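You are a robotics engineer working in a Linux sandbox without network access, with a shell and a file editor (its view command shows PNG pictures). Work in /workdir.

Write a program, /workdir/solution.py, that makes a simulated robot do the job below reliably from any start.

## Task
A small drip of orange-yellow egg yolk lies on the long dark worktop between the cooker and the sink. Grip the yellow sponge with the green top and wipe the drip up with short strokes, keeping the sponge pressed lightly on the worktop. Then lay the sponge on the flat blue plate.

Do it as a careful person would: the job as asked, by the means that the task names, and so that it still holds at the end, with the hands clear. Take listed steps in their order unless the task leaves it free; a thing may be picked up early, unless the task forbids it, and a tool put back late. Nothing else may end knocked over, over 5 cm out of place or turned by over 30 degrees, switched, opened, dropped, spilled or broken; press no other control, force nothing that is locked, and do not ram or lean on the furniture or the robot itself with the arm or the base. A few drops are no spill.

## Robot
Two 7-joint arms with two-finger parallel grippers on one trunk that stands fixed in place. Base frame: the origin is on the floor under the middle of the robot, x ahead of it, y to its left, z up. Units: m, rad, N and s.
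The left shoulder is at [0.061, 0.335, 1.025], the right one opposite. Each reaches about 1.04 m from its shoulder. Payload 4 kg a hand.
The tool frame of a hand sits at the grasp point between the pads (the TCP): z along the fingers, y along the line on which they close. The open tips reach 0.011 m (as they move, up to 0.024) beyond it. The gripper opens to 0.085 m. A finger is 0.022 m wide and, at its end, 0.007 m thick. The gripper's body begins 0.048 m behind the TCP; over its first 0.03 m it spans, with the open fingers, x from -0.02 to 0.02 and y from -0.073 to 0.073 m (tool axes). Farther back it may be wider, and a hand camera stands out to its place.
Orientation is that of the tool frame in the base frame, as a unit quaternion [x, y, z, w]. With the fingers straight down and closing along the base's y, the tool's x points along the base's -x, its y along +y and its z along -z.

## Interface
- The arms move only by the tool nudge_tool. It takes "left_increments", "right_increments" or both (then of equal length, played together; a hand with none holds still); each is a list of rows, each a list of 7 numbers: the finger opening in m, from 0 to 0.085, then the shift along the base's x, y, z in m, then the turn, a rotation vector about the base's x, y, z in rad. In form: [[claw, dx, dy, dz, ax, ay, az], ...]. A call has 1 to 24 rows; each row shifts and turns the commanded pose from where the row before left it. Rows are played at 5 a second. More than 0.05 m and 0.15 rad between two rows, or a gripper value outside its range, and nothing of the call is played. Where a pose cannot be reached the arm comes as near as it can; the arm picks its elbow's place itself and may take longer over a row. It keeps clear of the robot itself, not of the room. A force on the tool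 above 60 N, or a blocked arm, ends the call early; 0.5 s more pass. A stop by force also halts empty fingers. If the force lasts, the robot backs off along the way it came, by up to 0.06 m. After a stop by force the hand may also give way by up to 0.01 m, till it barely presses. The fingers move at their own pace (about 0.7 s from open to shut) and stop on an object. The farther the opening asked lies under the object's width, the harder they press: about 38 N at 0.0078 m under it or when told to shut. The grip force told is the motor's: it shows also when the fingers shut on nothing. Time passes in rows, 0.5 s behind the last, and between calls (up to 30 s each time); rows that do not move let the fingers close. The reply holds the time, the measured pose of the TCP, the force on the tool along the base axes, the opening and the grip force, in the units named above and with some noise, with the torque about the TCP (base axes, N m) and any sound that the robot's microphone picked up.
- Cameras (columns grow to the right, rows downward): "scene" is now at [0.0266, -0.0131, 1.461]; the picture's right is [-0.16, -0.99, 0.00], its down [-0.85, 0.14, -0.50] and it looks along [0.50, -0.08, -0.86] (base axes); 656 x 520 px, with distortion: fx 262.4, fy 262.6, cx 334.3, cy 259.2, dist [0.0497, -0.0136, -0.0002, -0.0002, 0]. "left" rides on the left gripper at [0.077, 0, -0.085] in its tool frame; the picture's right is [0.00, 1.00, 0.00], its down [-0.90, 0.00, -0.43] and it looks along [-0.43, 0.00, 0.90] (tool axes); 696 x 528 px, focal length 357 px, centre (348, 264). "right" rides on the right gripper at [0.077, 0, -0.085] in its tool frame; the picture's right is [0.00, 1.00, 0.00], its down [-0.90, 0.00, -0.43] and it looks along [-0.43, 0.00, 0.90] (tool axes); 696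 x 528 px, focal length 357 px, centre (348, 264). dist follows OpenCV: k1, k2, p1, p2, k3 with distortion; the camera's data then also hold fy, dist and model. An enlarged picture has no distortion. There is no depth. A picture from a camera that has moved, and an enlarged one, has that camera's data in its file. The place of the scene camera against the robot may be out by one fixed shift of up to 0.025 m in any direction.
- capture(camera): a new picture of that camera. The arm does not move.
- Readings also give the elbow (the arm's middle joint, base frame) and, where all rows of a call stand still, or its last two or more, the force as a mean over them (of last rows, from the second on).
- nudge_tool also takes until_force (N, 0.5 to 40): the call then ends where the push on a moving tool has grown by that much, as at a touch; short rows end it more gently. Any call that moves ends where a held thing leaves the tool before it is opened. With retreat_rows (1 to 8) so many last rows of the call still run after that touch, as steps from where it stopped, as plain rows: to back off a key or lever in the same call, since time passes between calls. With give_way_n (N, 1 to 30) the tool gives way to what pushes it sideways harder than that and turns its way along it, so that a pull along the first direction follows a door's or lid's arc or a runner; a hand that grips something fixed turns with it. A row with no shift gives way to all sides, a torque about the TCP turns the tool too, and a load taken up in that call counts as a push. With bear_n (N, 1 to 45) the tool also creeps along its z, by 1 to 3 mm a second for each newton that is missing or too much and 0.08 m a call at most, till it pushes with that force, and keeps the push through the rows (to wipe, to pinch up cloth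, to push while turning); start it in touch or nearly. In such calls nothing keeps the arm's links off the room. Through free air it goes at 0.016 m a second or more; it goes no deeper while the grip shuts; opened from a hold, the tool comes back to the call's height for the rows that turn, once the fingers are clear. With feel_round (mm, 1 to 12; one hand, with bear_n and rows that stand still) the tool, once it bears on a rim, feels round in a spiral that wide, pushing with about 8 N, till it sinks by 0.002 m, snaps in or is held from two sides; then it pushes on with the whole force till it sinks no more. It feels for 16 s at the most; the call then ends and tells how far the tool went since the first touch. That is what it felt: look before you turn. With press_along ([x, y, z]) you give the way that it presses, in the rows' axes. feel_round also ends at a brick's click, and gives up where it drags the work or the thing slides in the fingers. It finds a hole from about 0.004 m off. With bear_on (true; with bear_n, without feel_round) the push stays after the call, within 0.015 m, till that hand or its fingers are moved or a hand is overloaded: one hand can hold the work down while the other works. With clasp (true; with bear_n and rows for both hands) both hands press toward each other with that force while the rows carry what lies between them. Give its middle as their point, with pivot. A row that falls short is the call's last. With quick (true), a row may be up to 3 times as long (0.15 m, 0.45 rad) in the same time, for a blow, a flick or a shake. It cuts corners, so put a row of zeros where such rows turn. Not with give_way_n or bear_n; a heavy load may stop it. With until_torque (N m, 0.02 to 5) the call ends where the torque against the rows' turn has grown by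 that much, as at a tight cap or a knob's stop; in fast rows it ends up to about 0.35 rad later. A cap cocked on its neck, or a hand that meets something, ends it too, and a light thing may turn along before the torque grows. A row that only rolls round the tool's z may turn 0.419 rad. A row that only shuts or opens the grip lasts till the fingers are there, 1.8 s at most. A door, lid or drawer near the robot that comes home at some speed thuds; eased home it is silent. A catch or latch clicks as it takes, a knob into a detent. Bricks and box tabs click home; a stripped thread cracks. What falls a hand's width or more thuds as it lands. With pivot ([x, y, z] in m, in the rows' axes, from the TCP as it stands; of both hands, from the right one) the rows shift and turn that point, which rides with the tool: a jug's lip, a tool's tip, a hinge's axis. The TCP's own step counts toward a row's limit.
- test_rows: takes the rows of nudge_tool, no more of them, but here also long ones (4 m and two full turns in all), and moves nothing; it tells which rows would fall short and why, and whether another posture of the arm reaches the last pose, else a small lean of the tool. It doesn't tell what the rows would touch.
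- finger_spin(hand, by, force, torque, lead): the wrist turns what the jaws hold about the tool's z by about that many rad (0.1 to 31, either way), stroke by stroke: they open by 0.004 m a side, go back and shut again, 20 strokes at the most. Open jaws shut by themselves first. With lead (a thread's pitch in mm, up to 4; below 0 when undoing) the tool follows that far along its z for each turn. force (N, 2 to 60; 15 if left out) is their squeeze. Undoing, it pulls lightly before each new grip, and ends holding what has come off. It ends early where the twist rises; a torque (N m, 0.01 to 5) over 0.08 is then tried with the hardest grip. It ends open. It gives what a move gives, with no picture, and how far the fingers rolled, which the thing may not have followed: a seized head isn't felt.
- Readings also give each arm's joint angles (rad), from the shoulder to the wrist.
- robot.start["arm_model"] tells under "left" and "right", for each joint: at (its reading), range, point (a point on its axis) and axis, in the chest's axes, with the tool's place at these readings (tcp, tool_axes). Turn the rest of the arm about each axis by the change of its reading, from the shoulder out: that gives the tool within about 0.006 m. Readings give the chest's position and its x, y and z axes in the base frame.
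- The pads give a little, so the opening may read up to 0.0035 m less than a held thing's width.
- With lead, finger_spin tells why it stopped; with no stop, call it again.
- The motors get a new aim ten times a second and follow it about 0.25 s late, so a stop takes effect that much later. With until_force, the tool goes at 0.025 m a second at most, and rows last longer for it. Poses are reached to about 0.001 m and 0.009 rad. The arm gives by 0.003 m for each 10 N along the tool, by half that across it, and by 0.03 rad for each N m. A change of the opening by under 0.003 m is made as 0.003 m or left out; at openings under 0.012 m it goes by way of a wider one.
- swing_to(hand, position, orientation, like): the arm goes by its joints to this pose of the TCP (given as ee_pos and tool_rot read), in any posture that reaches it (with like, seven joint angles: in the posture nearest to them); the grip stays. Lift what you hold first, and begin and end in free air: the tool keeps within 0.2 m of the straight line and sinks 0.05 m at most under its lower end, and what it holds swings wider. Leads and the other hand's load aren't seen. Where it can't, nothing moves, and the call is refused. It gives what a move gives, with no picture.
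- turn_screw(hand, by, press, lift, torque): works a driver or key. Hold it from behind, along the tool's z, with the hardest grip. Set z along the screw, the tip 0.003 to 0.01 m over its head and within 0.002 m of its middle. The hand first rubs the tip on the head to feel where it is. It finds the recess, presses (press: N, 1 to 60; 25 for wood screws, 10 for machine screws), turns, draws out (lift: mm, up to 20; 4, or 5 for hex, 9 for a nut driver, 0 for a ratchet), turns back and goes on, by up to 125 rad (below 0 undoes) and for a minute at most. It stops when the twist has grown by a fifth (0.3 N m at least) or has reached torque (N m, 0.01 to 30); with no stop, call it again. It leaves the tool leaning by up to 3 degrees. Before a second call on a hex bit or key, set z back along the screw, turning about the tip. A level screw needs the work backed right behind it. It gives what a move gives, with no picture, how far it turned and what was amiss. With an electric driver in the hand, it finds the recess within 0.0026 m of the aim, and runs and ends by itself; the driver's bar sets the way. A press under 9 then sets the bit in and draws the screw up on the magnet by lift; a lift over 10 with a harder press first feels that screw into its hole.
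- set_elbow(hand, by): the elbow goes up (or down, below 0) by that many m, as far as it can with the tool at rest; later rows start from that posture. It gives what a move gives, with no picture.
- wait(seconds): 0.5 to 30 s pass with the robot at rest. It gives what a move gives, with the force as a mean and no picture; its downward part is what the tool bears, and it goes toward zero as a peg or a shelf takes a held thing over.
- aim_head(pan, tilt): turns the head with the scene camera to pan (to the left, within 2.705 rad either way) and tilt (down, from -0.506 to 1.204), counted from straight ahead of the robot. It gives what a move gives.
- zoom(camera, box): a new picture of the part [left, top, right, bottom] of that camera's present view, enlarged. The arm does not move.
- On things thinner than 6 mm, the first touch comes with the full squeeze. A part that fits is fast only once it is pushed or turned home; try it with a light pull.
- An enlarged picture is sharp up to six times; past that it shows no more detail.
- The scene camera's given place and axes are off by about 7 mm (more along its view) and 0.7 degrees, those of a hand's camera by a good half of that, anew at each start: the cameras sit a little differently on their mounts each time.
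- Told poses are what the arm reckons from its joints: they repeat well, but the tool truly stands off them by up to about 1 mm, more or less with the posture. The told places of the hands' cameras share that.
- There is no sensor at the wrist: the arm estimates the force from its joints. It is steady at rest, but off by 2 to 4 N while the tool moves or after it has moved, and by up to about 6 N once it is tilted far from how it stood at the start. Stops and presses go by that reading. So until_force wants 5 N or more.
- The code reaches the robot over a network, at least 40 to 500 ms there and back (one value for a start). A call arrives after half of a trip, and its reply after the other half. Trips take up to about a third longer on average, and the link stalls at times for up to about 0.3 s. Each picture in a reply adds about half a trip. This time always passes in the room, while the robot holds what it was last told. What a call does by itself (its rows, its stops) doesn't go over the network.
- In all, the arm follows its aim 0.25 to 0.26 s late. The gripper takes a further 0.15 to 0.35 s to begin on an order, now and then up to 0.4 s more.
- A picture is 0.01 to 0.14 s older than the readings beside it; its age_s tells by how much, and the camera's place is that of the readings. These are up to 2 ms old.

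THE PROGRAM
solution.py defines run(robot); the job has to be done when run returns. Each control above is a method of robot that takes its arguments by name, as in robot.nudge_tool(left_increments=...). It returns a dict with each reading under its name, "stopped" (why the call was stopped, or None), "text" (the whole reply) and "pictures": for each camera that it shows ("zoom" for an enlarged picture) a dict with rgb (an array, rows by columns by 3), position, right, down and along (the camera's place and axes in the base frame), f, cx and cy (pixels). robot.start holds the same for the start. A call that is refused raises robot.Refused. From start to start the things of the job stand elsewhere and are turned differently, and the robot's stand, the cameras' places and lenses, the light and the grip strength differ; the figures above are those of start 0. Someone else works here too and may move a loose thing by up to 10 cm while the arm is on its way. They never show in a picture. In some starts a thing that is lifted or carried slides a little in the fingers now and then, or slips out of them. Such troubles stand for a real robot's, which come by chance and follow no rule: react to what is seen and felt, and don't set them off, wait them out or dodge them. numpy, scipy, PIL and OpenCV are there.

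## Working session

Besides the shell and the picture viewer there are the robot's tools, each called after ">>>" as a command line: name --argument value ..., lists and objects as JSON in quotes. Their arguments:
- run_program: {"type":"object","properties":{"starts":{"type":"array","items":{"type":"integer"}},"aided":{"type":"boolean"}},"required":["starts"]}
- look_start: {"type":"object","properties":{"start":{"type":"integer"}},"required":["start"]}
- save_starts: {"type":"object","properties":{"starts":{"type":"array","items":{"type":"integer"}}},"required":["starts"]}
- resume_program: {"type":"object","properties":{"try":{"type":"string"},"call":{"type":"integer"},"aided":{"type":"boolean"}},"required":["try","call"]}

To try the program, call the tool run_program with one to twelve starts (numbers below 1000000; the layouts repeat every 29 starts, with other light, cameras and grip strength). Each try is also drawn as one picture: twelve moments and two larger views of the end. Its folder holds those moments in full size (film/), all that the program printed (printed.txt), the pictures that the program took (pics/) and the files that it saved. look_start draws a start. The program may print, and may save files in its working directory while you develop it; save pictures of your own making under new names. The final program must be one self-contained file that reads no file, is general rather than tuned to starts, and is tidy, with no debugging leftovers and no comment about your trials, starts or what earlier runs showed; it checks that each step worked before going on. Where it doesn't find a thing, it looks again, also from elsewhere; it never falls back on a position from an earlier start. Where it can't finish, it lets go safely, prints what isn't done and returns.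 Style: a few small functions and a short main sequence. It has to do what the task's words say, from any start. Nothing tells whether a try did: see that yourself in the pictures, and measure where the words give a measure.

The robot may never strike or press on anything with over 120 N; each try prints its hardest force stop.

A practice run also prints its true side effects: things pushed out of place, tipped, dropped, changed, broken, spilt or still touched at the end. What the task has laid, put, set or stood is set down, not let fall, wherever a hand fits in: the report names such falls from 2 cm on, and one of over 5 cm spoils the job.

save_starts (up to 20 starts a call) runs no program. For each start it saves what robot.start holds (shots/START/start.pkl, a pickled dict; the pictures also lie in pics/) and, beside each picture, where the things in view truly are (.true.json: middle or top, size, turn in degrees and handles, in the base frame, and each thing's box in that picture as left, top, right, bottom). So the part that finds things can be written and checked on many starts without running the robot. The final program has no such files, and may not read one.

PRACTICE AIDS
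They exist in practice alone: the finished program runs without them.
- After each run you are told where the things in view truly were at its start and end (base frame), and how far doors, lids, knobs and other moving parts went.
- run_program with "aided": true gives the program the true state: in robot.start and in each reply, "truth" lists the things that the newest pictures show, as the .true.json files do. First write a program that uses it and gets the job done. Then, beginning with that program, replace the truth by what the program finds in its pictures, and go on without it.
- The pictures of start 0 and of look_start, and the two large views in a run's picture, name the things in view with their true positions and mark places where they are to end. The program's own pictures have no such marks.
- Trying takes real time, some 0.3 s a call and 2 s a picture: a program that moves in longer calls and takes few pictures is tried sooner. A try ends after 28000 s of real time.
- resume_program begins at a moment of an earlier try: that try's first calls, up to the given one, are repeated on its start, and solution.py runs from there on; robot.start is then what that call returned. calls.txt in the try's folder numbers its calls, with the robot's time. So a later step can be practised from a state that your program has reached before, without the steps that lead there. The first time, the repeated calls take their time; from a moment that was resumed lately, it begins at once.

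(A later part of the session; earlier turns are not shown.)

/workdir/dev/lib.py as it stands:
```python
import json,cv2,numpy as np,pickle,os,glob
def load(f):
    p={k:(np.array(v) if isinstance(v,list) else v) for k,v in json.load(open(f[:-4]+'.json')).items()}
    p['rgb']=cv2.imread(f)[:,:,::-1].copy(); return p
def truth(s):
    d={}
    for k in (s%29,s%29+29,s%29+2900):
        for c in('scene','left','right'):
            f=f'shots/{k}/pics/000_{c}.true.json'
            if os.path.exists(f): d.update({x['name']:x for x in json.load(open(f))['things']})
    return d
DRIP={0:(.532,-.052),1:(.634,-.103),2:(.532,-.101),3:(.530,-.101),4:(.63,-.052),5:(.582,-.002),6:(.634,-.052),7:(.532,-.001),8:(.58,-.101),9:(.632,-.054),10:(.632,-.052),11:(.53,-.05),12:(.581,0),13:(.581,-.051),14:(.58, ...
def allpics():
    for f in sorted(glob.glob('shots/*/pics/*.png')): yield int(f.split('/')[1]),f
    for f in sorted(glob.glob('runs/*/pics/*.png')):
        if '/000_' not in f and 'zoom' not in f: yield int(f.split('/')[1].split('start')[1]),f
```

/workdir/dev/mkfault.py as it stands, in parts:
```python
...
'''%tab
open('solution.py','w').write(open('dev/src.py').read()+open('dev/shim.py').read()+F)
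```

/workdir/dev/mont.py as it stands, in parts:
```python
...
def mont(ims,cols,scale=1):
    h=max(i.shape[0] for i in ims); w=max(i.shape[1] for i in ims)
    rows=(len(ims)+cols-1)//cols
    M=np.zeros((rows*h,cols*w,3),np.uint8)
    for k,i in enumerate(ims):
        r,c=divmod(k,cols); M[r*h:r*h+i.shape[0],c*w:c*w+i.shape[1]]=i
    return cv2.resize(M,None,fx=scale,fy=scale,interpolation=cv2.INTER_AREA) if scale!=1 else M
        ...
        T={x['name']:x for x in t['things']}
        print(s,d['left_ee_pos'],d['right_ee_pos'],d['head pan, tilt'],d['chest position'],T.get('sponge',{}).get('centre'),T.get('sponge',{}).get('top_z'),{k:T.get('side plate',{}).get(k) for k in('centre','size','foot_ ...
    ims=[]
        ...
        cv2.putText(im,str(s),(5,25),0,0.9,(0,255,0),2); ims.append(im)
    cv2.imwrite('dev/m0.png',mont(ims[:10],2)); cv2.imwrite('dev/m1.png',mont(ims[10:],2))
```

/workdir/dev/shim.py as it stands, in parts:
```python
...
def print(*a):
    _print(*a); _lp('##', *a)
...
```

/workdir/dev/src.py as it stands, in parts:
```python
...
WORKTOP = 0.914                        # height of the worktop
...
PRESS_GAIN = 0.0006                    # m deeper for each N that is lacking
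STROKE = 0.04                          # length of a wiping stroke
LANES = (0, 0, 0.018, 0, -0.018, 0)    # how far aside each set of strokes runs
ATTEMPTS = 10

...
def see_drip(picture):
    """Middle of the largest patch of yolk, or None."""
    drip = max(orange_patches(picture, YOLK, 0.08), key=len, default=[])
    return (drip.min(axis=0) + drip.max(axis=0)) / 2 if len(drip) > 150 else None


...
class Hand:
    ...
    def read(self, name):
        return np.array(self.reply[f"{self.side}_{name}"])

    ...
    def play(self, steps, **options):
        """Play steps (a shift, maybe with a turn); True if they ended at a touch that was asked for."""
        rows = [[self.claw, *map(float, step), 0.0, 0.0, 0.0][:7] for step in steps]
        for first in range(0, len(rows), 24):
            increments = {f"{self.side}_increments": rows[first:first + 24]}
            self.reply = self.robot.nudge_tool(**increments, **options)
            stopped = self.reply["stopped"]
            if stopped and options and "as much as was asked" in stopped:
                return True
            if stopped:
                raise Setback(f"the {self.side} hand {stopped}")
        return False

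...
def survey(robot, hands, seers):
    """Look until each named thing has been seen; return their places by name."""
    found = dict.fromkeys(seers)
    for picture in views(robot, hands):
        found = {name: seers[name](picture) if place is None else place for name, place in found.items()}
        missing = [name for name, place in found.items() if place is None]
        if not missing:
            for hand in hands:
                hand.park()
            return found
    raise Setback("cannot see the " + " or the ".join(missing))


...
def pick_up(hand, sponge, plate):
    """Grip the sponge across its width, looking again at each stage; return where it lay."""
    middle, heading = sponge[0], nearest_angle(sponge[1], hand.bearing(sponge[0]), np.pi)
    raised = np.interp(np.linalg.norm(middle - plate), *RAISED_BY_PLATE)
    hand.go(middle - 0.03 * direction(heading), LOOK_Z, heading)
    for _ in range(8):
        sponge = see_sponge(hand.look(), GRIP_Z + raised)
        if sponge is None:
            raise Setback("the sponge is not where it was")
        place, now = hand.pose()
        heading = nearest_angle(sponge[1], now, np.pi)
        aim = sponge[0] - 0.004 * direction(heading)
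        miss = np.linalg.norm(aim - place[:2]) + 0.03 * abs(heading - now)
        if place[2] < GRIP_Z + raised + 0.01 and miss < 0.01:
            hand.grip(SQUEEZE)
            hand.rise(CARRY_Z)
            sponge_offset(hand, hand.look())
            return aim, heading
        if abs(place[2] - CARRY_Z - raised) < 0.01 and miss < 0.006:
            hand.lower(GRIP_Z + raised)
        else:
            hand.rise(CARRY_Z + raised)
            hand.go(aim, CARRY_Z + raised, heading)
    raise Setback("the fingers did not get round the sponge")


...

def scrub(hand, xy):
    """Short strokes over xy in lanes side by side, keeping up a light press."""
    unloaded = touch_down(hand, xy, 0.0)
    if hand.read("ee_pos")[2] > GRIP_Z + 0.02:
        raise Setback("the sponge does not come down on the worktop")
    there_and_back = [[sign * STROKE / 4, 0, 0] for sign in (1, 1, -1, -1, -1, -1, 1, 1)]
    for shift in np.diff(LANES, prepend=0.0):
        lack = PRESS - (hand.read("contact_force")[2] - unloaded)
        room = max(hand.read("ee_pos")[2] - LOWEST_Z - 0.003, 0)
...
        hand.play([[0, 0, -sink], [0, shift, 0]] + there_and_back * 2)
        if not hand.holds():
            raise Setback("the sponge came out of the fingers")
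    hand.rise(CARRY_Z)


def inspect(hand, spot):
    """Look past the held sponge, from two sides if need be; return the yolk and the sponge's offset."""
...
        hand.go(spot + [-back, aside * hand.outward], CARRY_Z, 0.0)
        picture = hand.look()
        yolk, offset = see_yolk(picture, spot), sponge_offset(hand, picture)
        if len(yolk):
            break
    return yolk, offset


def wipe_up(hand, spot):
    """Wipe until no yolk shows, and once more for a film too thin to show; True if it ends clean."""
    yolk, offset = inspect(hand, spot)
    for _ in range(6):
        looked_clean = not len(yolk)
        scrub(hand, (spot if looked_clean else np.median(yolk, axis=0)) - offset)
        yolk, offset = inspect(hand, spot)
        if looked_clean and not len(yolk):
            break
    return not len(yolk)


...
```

View /workdir/dev/m1.png

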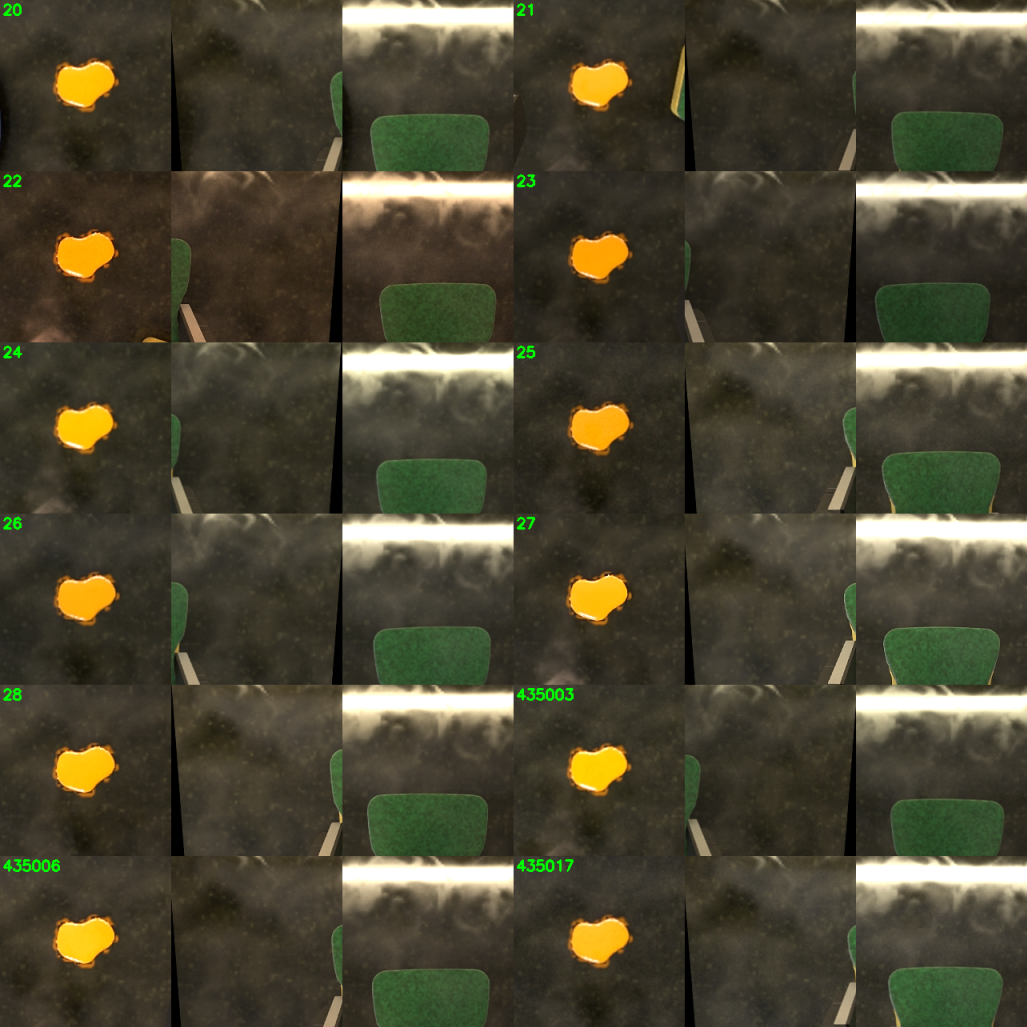

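View /workdir/dev/m3.png

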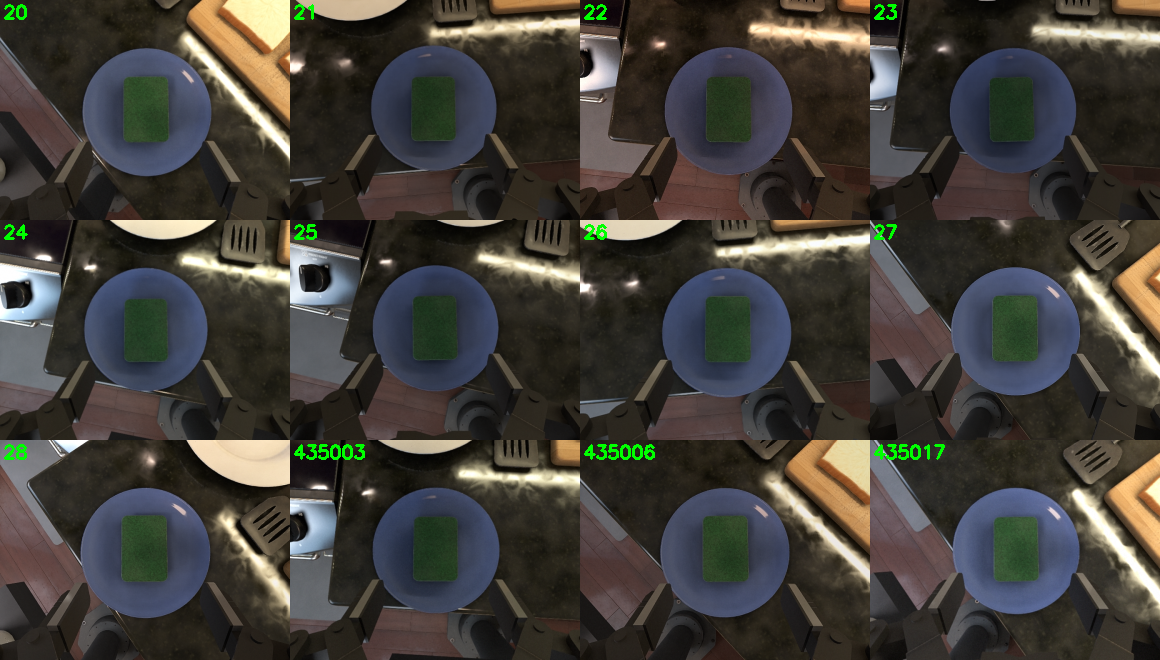

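```bash
cd /workdir && ls runs/010_start20/pics/*.png | xargs -n1 basename | tr '\n' ' '; cat runs/010_start20/calls.txt | sed -n '28,42p' | tr '\n' ';'; ls runs/010_start20/film; python3 - <<'E'
import sys; sys.path.insert(0,'dev')
from lib import *
from mont import mont
F=sorted(glob.glob('runs/010_start20/pics/*right.png'))
def rgbmap(p,c,z,r=170):
    lens=np.array([[p['f'],0,p['cx']],[0,p['f'],p['cy']],[0,0,1]]); ax=np.array([p['right'],p['down'],p['along']]); k=0.001
    pl=np.c_[[0,-k,0],[-k,0,0],np.r_[c+r*.001,z]-p['position']]
    return cv2.warpPerspective(p['rgb'],lens@ax@pl,(int(2*r*.001/k),)*2,flags=cv2.INTER_LINEAR|cv2.WARP_INVERSE_MAP)[:,:,::-1].copy()
ims=[]
for f in F[1:]:
    p=load(f)
    if abs(p['right'][0])<.05 or f==F[-1]:
        im=rgbmap(p,np.array([.56,.02]),.93); cv2.putText(im,os.path.basename(f)[:3],(3,18),0,.6,(0,255,0),2); cv2.line(im,(0,int(730-640)),(340,int(730-640)),(255,0,255),1); ims.append(im)
cv2.imwrite('dev/m0.png',mont(ims,4,.8))
E
```

```text
000_left.png 000_right.png 000_scene.png 007_scene.png 010_right.png 012_right.png 015_right.png 017_right.png 021_right.png 023_right.png 040_right.png 057_right.png 059_right.png 075_right.png 078_right.png 080_right.png 082_right.png 090_right.png 28 72.0 s nudge_tool;29 74.6 s nudge_tool;30 74.9 s capture;31 78.1 s nudge_tool;32 79.1 s nudge_tool;33 82.0 s nudge_tool;34 86.4 s nudge_tool;35 90.8 s nudge_tool;36 95.2 s nudge_tool;37 99.5 s nudge_tool;38 103.9 s nudge_tool;39 108.3 s nudge_tool;40 110.2 s nudge_tool;41 112.6 s nudge_tool;42 112.9 s capture;00_0s.png
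01_14s.png
02_22s.png
03_41s.png
04_58s.png
05_72s.png
06_86s.png
07_104s.png
08_117s.png
09_143s.png
10_159s.png
11_176s.png
```

View /workdir/dev/m0.png

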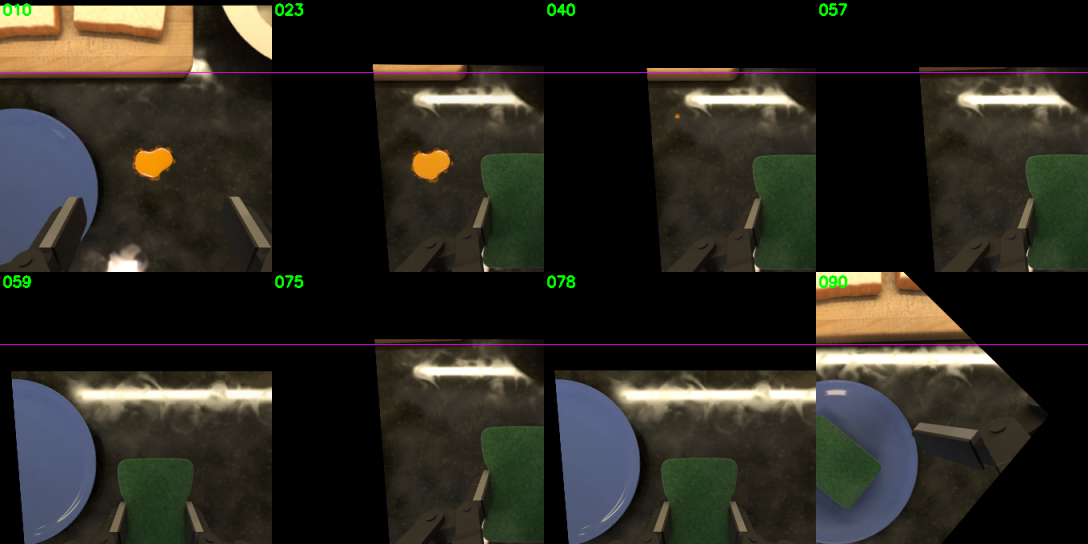

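```bash
cd /workdir && cp solution.py dev/final_v1.py && cat > /tmp/ed.py <<'E'
s=open('dev/src.py').read()
def rep(a,b):
    global s
    assert s.count(a)==1,(a,s.count(a)); s=s.replace(a,b)
rep('True if they ended at a touch that was asked for.','True if they ended at an awaited touch.')
rep("found = {name: seers[name](picture) if place is None else place for name, place in found.items()}",
    "found.update({name: see(picture) for name, see in seers.items() if found[name] is None})")
rep("return the yolk and the sponge's offset.","return yolk and sponge offset.")
rep("STROKE = 0.04                          # length of a wiping stroke\nLANES = (0, 0, 0.018, 0, -0.018, 0)    # how far aside each set of strokes runs\n",
    "SCRUB = 0.04, (0, 0, 0.018, 0, -0.018, 0)   # length of the strokes; how far aside each set runs\n"
    "TOUCH_UP = 0.02, (0, 0, 0)             # the same for a stray speck, which may lie near other things\n"
    "COVER = np.array([0.025, 0.012])       # yolk this near the sponge's middle lies well under it\n")
rep("def scrub(hand, xy):","def scrub(hand, xy, stroke, lanes):")
rep("sign * STROKE / 4","sign * stroke / 4")
rep("np.diff(LANES, prepend=0.0)","np.diff(lanes, prepend=0.0)")
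rep("def wipe_up(hand, spot):",'''def shift_to_cover(yolk, spot):
    """The least shift from the spot that brings the sponge over the bulk of the yolk."""
    if not len(yolk):
        return np.zeros(2)
    stray = yolk[np.linalg.norm(yolk - np.median(yolk, axis=0), axis=1).argmin()] - spot
    return stray - np.clip(stray, -COVER, COVER)


def wipe_up(hand, spot):''')
rep('''    for _ in range(6):
        looked_clean = not len(yolk)
        scrub(hand, (spot if looked_clean else np.median(yolk, axis=0)) - offset)
''','''    for _ in range(8):
        looked_clean, shift = not len(yolk), shift_to_cover(yolk, spot)
        scrub(hand, spot + shift - offset, *(TOUCH_UP if shift.any() else SCRUB))
''')
open('dev/src.py','w').write(s)
E
python3 /tmp/ed.py && cp dev/src.py solution.py && python3 -c "import ast;ast.parse(open('solution.py').read())" && awk 'length>102' solution.py; md5sum solution.py; sed -n '/^def scrub/,/^def lay_on_plate/p' solution.py
```

```text
7f5c5c970bd8206e5613536fa81b9793  solution.py
def scrub(hand, xy, stroke, lanes):
    """Short strokes over xy in lanes side by side, keeping up a light press."""
    unloaded = touch_down(hand, xy, 0.0)
    if hand.read("ee_pos")[2] > GRIP_Z + 0.02:
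        raise Setback("the sponge does not come down on the worktop")
    there_and_back = [[sign * stroke / 4, 0, 0] for sign in (1, 1, -1, -1, -1, -1, 1, 1)]
    for shift in np.diff(lanes, prepend=0.0):
        lack = PRESS - (hand.read("contact_force")[2] - unloaded)
        room = max(hand.read("ee_pos")[2] - LOWEST_Z - 0.003, 0)
        sink = np.clip(lack * PRESS_GAIN, -0.002, min(0.003, room))
        hand.play([[0, 0, -sink], [0, shift, 0]] + there_and_back * 2)
        if not hand.holds():
            raise Setback("the sponge came out of the fingers")
    hand.rise(CARRY_Z)


def inspect(hand, spot):
    """Look past the held sponge, from two sides if need be; return yolk and sponge offset."""
    for back, aside in ((0.055, 0.115), (0.095, 0.0)):
        hand.go(spot + [-back, aside * hand.outward], CARRY_Z, 0.0)
        picture = hand.look()
        yolk, offset = see_yolk(picture, spot), sponge_offset(hand, picture)
        if len(yolk):
            break
    return yolk, offset


def shift_to_cover(yolk, spot):
    """The least shift from the spot that brings the sponge over the bulk of the yolk."""
    if not len(yolk):
        return np.zeros(2)
    stray = yolk[np.linalg.norm(yolk - np.median(yolk, axis=0), axis=1).argmin()] - spot
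    return stray - np.clip(stray, -COVER, COVER)


def wipe_up(hand, spot):
    """Wipe until no yolk shows, and once more for a film too thin to show; True if it ends clean."""
    yolk, offset = inspect(hand, spot)
    for _ in range(8):
        looked_clean, shift = not len(yolk), shift_to_cover(yolk, spot)
        scrub(hand, spot + shift - offset, *(TOUCH_UP if shift.any() else SCRUB))
        yolk, offset = inspect(hand, spot)
        if looked_clean and not len(yolk):
            break
    return not len(yolk)


def lay_on_plate(hand, plate):
```

>>> run_program --starts '[20,23,435003,435006,28]'

```text
start 20: the program ran to its end; ended at 137 s after 59 calls; force stops 0; side effects: none; picture: runs/011_start20/film.png
truly, at the start (base frame, m): sponge middle [0.49, -0.261, 0.93]; side plate middle [0.495, 0.167, 0.924], turned 2.0 degrees; bread slice middle [0.737, 0.167, 0.938]; bread slice middle [0.738, 0.034, 0.938]; wooden board middle [0.735, 0.1, 0.922], turned -90.0 degrees
truly, at the end (base frame, m): sponge middle [0.493, 0.168, 0.936]; side plate middle [0.495, 0.167, 0.924], turned 2.0 degrees; front right burner knob middle [0.5, 0.718, 0.901], turned to 0.0 degrees (shut 0.0, open 300.0); mug middle [0.72, -0.45, 0.961], turned -120.0 degrees; mug middle [0.75, -0.57, 0.961], turned -145.0 degrees; dinner plate middle [0.765, 0.48, 0.926], turned -90.0 degrees; wide cabinet drawer middle [0.594, -0.353, 0.781], slid to 0.0 (shut 0.0, open 0.4); drawer cabinet top drawer middle [0.599, 0.349, 0.782], slid to 0.0 (shut 0.0, open 0.4)
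truly, parts that move: wide cabinet drawer slides from 0 (shut) to 400 (open) mm: 0 at the start, 0 to 0 on the way, 0 at the end; front right burner knob turns from 0 (shut) to 300 (open) degrees: 0 at the start, 0 to 0 on the way, 0 at the end; drawer cabinet top drawer slides from 0 (shut) to 400 (open) mm: 0 at the start, 0 to 0 on the way, 0 at the end; cane syrup bottle flip lid turns from 0 (shut) to 150 (open) degrees: -0 at the start, -0 to -0 on the way, -0 at the end; drawer cabinet middle drawer slides from 0 (shut) to 400 (open) mm: 0 at the start, 0 to 0 on the way, 0 at the end
The drip is wiped up.
The sponge lies on the plate.

start 23: the program ran to its end; ended at 126 s after 60 calls; force stops 0; side effects: none; picture: runs/011_start23/film.png
truly, at the start (base frame, m): sponge middle [0.487, -0.155, 0.93]; side plate middle [0.505, 0.366, 0.924], turned -10.0 degrees; drawer cabinet top drawer middle [0.648, 0.299, 0.782], slid to 0.0 (shut 0.0, open 0.4); bread slice middle [0.787, 0.117, 0.938]
truly, at the end (base frame, m): sponge middle [0.502, 0.366, 0.936]; side plate middle [0.505, 0.366, 0.924], turned -10.0 degrees; front right burner knob middle [0.55, 0.668, 0.901], turned to 0.0 degrees (shut 0.0, open 300.0); rear right burner knob middle [0.55, 0.757, 0.901], turned to 0.0 degrees (shut 0.0, open 300.0); oven dial middle [0.539, 0.865, 0.899], turned to 0.0 degrees (shut 0.0, open 280.0); mug middle [0.77, -0.5, 0.961], turned -120.0 degrees; mug middle [0.8, -0.62, 0.961], turned -145.0 degrees; wide cabinet drawer middle [0.644, -0.403, 0.781], slid to 0.0 (shut 0.0, open 0.4)
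truly, parts that move: drawer cabinet top drawer slides from 0 (shut) to 400 (open) mm: 0 at the start, 0 to 0 on the way, 0 at the end; wide cabinet drawer slides from 0 (shut) to 400 (open) mm: 0 at the start, 0 to 0 on the way, 0 at the end; front right burner knob turns from 0 (shut) to 300 (open) degrees: 0 at the start, 0 to 0 on the way, 0 at the end; rear right burner knob turns from 0 (shut) to 300 (open) degrees: 0 at the start, 0 to 0 on the way, 0 at the end; oven dial turns from 0 (shut) to 280 (open) degrees: 0 at the start, 0 to 0 on the way, 0 at the end; cane syrup bottle flip lid turns from 0 (shut) to 150 (open) degrees: -0 at the start, -0 to -0 on the way, -0 at the end; drawer cabinet middle drawer slides from 0 (shut) to 400 (open) mm: 0 at the start, 0 to 0 on the way, 0 at the end
The drip is wiped up.
The sponge lies on the plate.

start 435003: the program ran to its end; ended at 138 s after 67 calls; force stops 0; side effects: none; picture: runs/011_start435003/film.png
truly, at the start (base frame, m): sponge middle [0.433, -0.223, 0.93]; side plate middle [0.478, 0.345, 0.924], turned -26.0 degrees
truly, at the end (base frame, m): sponge middle [0.476, 0.344, 0.936]; side plate middle [0.478, 0.345, 0.924], turned -26.0 degrees; front right burner knob middle [0.5, 0.618, 0.901], turned to 0.0 degrees (shut 0.0, open 300.0); rear right burner knob middle [0.5, 0.707, 0.901], turned to 0.0 degrees (shut 0.0, open 300.0); oven dial middle [0.489, 0.815, 0.899], turned to 0.0 degrees (shut 0.0, open 280.0); mug middle [0.72, -0.55, 0.961], turned -120.0 degrees; wide cabinet drawer middle [0.595, -0.453, 0.781], slid to 0.0 (shut 0.0, open 0.4); mug middle [0.75, -0.67, 0.961], turned -145.0 degrees; egg middle [0.712, -0.288, 0.94],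 turned 101.0 degrees
truly, parts that move: wide cabinet drawer slides from 0 (shut) to 400 (open) mm: 0 at the start, 0 to 0 on the way, 0 at the end; front right burner knob turns from 0 (shut) to 300 (open) degrees: 0 at the start, 0 to 0 on the way, 0 at the end; rear right burner knob turns from 0 (shut) to 300 (open) degrees: 0 at the start, 0 to 0 on the way, 0 at the end; oven dial turns from 0 (shut) to 280 (open) degrees: 0 at the start, 0 to 0 on the way, 0 at the end; cane syrup bottle flip lid turns from 0 (shut) to 150 (open) degrees: -0 at the start, -0 to -0 on the way, -0 at the end; drawer cabinet top drawer slides from 0 (shut) to 400 (open) mm: 0 at the start, 0 to 0 on the way, 0 at the end; drawer cabinet middle drawer slides from 0 (shut) to 400 (open) mm: 0 at the start, 0 to 0 on the way, 0 at the end
The drip is wiped up.
The sponge lies on the plate.

start 435006: the program ran to its end; ended at 156 s after 68 calls; force stops 0; side effects: none; picture: runs/011_start435006/film.png
truly, at the start (base frame, m): sponge middle [0.576, -0.36, 0.93]; side plate middle [0.572, 0.168, 0.924], turned 73.0 degrees; bread slice middle [0.837, 0.117, 0.938]; wooden board middle [0.835, 0.05, 0.922], turned -90.0 degrees; bread slice middle [0.838, -0.016, 0.938]
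truly, at the end (base frame, m): sponge middle [0.574, 0.168, 0.936]; side plate middle [0.572, 0.168, 0.924], turned 73.0 degrees; front right burner knob middle [0.6, 0.668, 0.901], turned to 0.0 degrees (shut 0.0, open 300.0); rear right burner knob middle [0.6, 0.757, 0.901], turned to 0.0 degrees (shut 0.0, open 300.0)
truly, parts that move: front right burner knob turns from 0 (shut) to 300 (open) degrees: 0 at the start, 0 to 0 on the way, 0 at the end; rear right burner knob turns from 0 (shut) to 300 (open) degrees: 0 at the start, 0 to 0 on the way, 0 at the end; cane syrup bottle flip lid turns from 0 (shut) to 150 (open) degrees: -0 at the start, -0 to -0 on the way, -0 at the end; drawer cabinet top drawer slides from 0 (shut) to 400 (open) mm: 0 at the start, 0 to 0 on the way, 0 at the end; wide cabinet drawer slides from 0 (shut) to 400 (open) mm: 0 at the start, 0 to 0 on the way, 0 at the end; drawer cabinet middle drawer slides from 0 (shut) to 400 (open) mm: 0 at the start, 0 to 0 on the way, 0 at the end
The drip is wiped up.
The sponge lies on the plate.

start 28: the program ran to its end; ended at 126 s after 61 calls; force stops 0; side effects: none; picture: runs/011_start28/film.png
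truly, at the start (base frame, m): sponge middle [0.541, -0.335, 0.93]; side plate middle [0.526, 0.3, 0.924], turned -68.0 degrees; egg middle [0.762, -0.288, 0.94], turned 101.0 degrees; drawer cabinet top drawer middle [0.648, 0.249, 0.782], slid to 0.0 (shut 0.0, open 0.4); bread slice middle [0.787, 0.067, 0.938]; pasta bowl middle [0.79, -0.28, 0.936], turned -90.0 degrees; bread slice middle [0.788, -0.066, 0.938]; egg middle [0.808, -0.249, 0.94], turned -128.0 degrees; egg middle [0.807, -0.299, 0.94], turned -110.0 degrees
truly, at the end (base frame, m): sponge middle [0.528, 0.305, 0.936]; side plate middle [0.526, 0.3, 0.924], turned -68.0 degrees; front right burner knob middle [0.55, 0.618, 0.901], turned to 0.0 degrees (shut 0.0, open 300.0); rear right burner knob middle [0.55, 0.707, 0.901], turned to 0.0 degrees (shut 0.0, open 300.0); oven dial middle [0.539, 0.815, 0.899], turned to 0.0 degrees (shut 0.0, open 280.0); mug middle [0.77, -0.55, 0.961], turned -120.0 degrees; wide cabinet drawer middle [0.644, -0.453, 0.781], slid to 0.0 (shut 0.0, open 0.4)
truly, parts that move: drawer cabinet top drawer slides from 0 (shut) to 400 (open) mm: 0 at the start, 0 to 0 on the way, 0 at the end; wide cabinet drawer slides from 0 (shut) to 400 (open) mm: 0 at the start, 0 to 0 on the way, 0 at the end; front right burner knob turns from 0 (shut) to 300 (open) degrees: 0 at the start, 0 to 0 on the way, 0 at the end; rear right burner knob turns from 0 (shut) to 300 (open) degrees: 0 at the start, 0 to 0 on the way, 0 at the end; oven dial turns from 0 (shut) to 280 (open) degrees: 0 at the start, 0 to 0 on the way, 0 at the end; cane syrup bottle flip lid turns from 0 (shut) to 150 (open) degrees: -0 at the start, -0 to -0 on the way, -0 at the end; drawer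 cabinet middle drawer slides from 0 (shut) to 400 (open) mm: 0 at the start, 0 to 0 on the way, 0 at the end
The drip is wiped up.
The sponge lies on the plate.
```

```bash
cd /workdir && python3 dev/specks.py 011 && python3 dev/clean.py 011 && python3 -c "
import cv2
im=cv2.imread('dev/m0.png'); cv2.imwrite('dev/m1.png',cv2.resize(im,None,fx=.75,fy=.75,interpolation=cv2.INTER_AREA))"
```

```text
435003 28 [0.002 0.036] [0.006 0.005]
435006 404 [-0.008  0.057] [0.083 0.03 ]
20 spot [ 0.526 -0.002] inspections 3 yolk px [1761, 0, 0] [0, 0]
23 spot [ 0.58  -0.048] inspections 3 yolk px [1612, 0, 0] [0, 0]
28 spot [ 0.575 -0.1  ] inspections 3 yolk px [1841, 0, 0] [0, 0]
435003 spot [ 0.528 -0.104] inspections 4 yolk px [1673, 28, 0, 0] [0, 0]
435006 spot [ 0.624 -0.054] inspections 4 yolk px [1775, 404, 0, 0] [0, 0]
```

View /workdir/dev/m1.png

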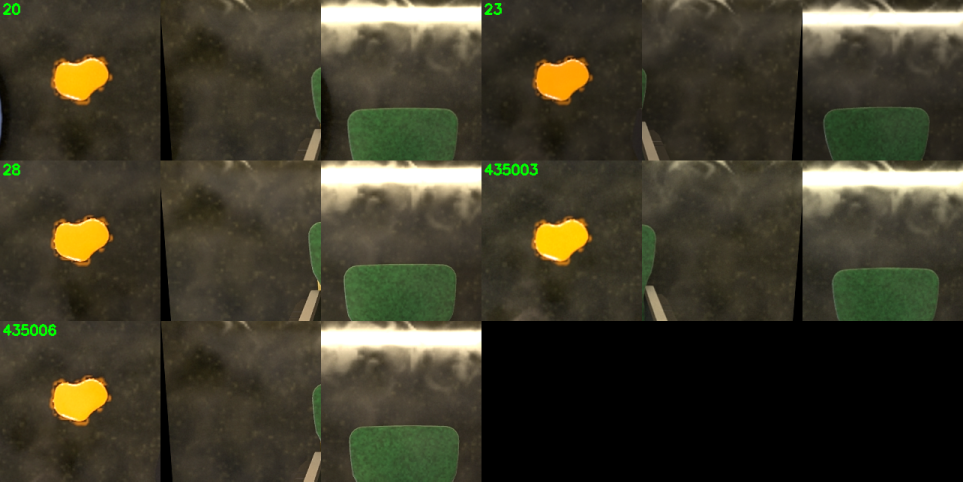

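```bash
cd /workdir && cat > dev/wide.py <<'E'
import sys
from lib import *
from mont import mont
from src import *
def rgbmap(p,c,z,r=140):
    lens=np.array([[p['f'],0,p['cx']],[0,p['f'],p['cy']],[0,0,1]]); ax=np.array([p['right'],p['down'],p['along']]); k=0.001
    pl=np.c_[[0,-k,0],[-k,0,0],np.r_[c+r*.001,z]-p['position']]
    return cv2.warpPerspective(p['rgb'],lens@ax@pl,(int(2*r*.001/k),)*2,flags=cv2.INTER_LINEAR|cv2.WARP_INVERSE_MAP)[:,:,::-1].copy()
F=sorted(glob.glob(f'runs/{sys.argv[1]}/pics/*.png')); F=[f for f in F if '/000_' not in f and 'scene' not in f]
c=see_drip(load(F[0])); ims=[]
for f in F[5:]:
    im=np.clip(rgbmap(load(f),c,WORKTOP)*1.3,0,255).astype('u1'); cv2.putText(im,os.path.basename(f)[:3],(3,18),0,.6,(0,255,0),2); ims.append(im)
ims=ims[1:7]+ims[-2:]
cv2.imwrite('dev/m0.png',mont(ims,4))
E
python3 dev/wide.py 011_start435006
```

```text
(no output)
```

View /workdir/dev/m0.png

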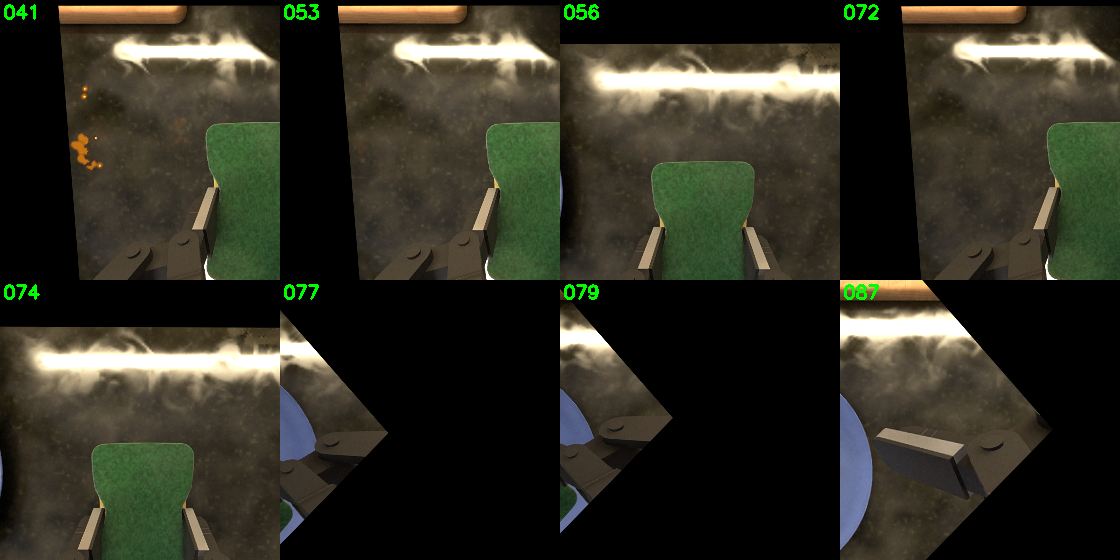

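```bash
cd /workdir && sed -n '14,44p;125,140p;205,232p' solution.py; python3 - <<'E'
import ast,re
s=open('/workdir/solution.py').read(); t=ast.parse(s)
names=[n.id for x in t.body if isinstance(x,ast.Assign) for n in ast.walk(x.targets[0]) if isinstance(n,ast.Name)]+[x.name for x in ast.walk(t) if isinstance(x,(ast.FunctionDef,ast.ClassDef))]
print('unused:',[n for n in names if len(re.findall(r'\b'+n+r'\b',s))<2]); print(len(s.split('\n')),'lines')
E
```

```text
WORKTOP = 0.914                        # height of the worktop
SPONGE = (0.09, 0.06, 0.032)           # length, width, thickness
PLATE_RADIUS, PLATE_FLOOR, PLATE_RIM = 0.1, 0.006, 0.02
RAISED_BY_PLATE = ((0.03, 0.08, 0.12, 0.15),          # a sponge this far from the plate's middle
                   (PLATE_FLOOR, 0.014, 0.01, 0.0))   # lies this much higher
GRIP_Z = WORKTOP + SPONGE[2]           # TCP height for a grip that leaves the sole free
LOWEST_Z = GRIP_Z - 0.008              # the fingertips come down to the worktop here
CARRY_Z = GRIP_Z + 0.045
LOOK_Z = GRIP_Z + 0.11
PARK_Z = GRIP_Z + 0.18
LEAN = np.radians(30)
EASY_POSTURE = [-0.3, -0.2, 0.2, 1.9, 0.0, 0.9, 0.0]   # joint angles far from their stops
OPEN, SQUEEZE = 0.085, 0.047
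HELD = 1.5                             # N of grip that tell a full hand from an empty one
PRESS = 5.0                            # N on the worktop while wiping
PRESS_GAIN = 0.0006                    # m deeper for each N that is lacking
SCRUB = 0.04, (0, 0, 0.018, 0, -0.018, 0)   # length of the strokes; how far aside each set runs
TOUCH_UP = 0.02, (0, 0, 0)             # the same for a stray speck, which may lie near other things
COVER = np.array([0.025, 0.012])       # yolk this near the sponge's middle lies well under it
ATTEMPTS = 10

GREEN = ((37, 50, 9), (80, 255, 140))     # bounds of hue, saturation and chroma
BLUE = ((102, 40, 12), (126, 190, 140))
ORANGE = ((8, 112, 62), (26, 255, 255))   # yolk, but wood and crust as well
YOLK = ((12, 152, 115), (26, 255, 255))
THIN_YOLK = ((8, 125, 72), (26, 255, 255))
MAP_CORNER, MAP_SIZE, MM = np.array([0.25, -0.8]), (600, 1600), 0.001


class Setback(Exception):
    """A step did not work; the job is taken up again with a fresh look."""

# ---------------------------------------------------------------- moving

def tool_turn(heading):
    """Orientation of a tool that leans toward that heading, its camera on top."""
    return Rotation.from_euler("ZYX", [heading, -LEAN, np.pi])


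class Hand:
    """One arm, with its gripper, its camera and its newest readings."""

    def __init__(self, robot, side):
        self.robot, self.side, self.reply, self.claw = robot, side, robot.start, OPEN
        self.outward = 1 if side == "left" else -1
        model = robot.start["arm_model"][side]
        shoulder, elbow, wrist = np.array(model["point"])[[1, 3, 5]]
        return stopped or self.read("contact_force")[2] - unloaded > 3.5

    def grip(self, opening):
        self.claw = opening
        self.play([[0, 0, 0]] * 3)

    def holds(self):
        """Whether the shut fingers press on something; a weak reading is taken once more."""
        if self.claw < OPEN and self.read("finger_force") < HELD:
            self.reply = self.robot.wait(seconds=1.0)
        return self.claw < OPEN and self.read("finger_force") >= HELD

    def park(self):
        """Draw back and out to the side, clear of the work and the head's view; unwind there."""
        self.rise(CARRY_Z + 0.01)
        place, heading = self.pose()
        if place[2] < LOOK_Z - 0.005:
            self.go(place[:2] - 0.04 * direction(heading), LOOK_Z)
        aside = [0.4, 0.55 * self.outward]
        if np.linalg.norm(place[:2] - aside) > 0.02:
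            with suppress(Setback):
                self.go(aside, PARK_Z, self.bearing(aside))
        if abs(self.read("joint angles") - EASY_POSTURE).max() > 0.3:
            with suppress(self.robot.Refused):
                self.reply = self.robot.swing_to(
                    hand=self.side, position=[*aside, PARK_Z], like=EASY_POSTURE,
                    orientation=tool_turn(self.bearing(aside)).as_quat().tolist())

unused: ['run', '__init__']
443 lines
```

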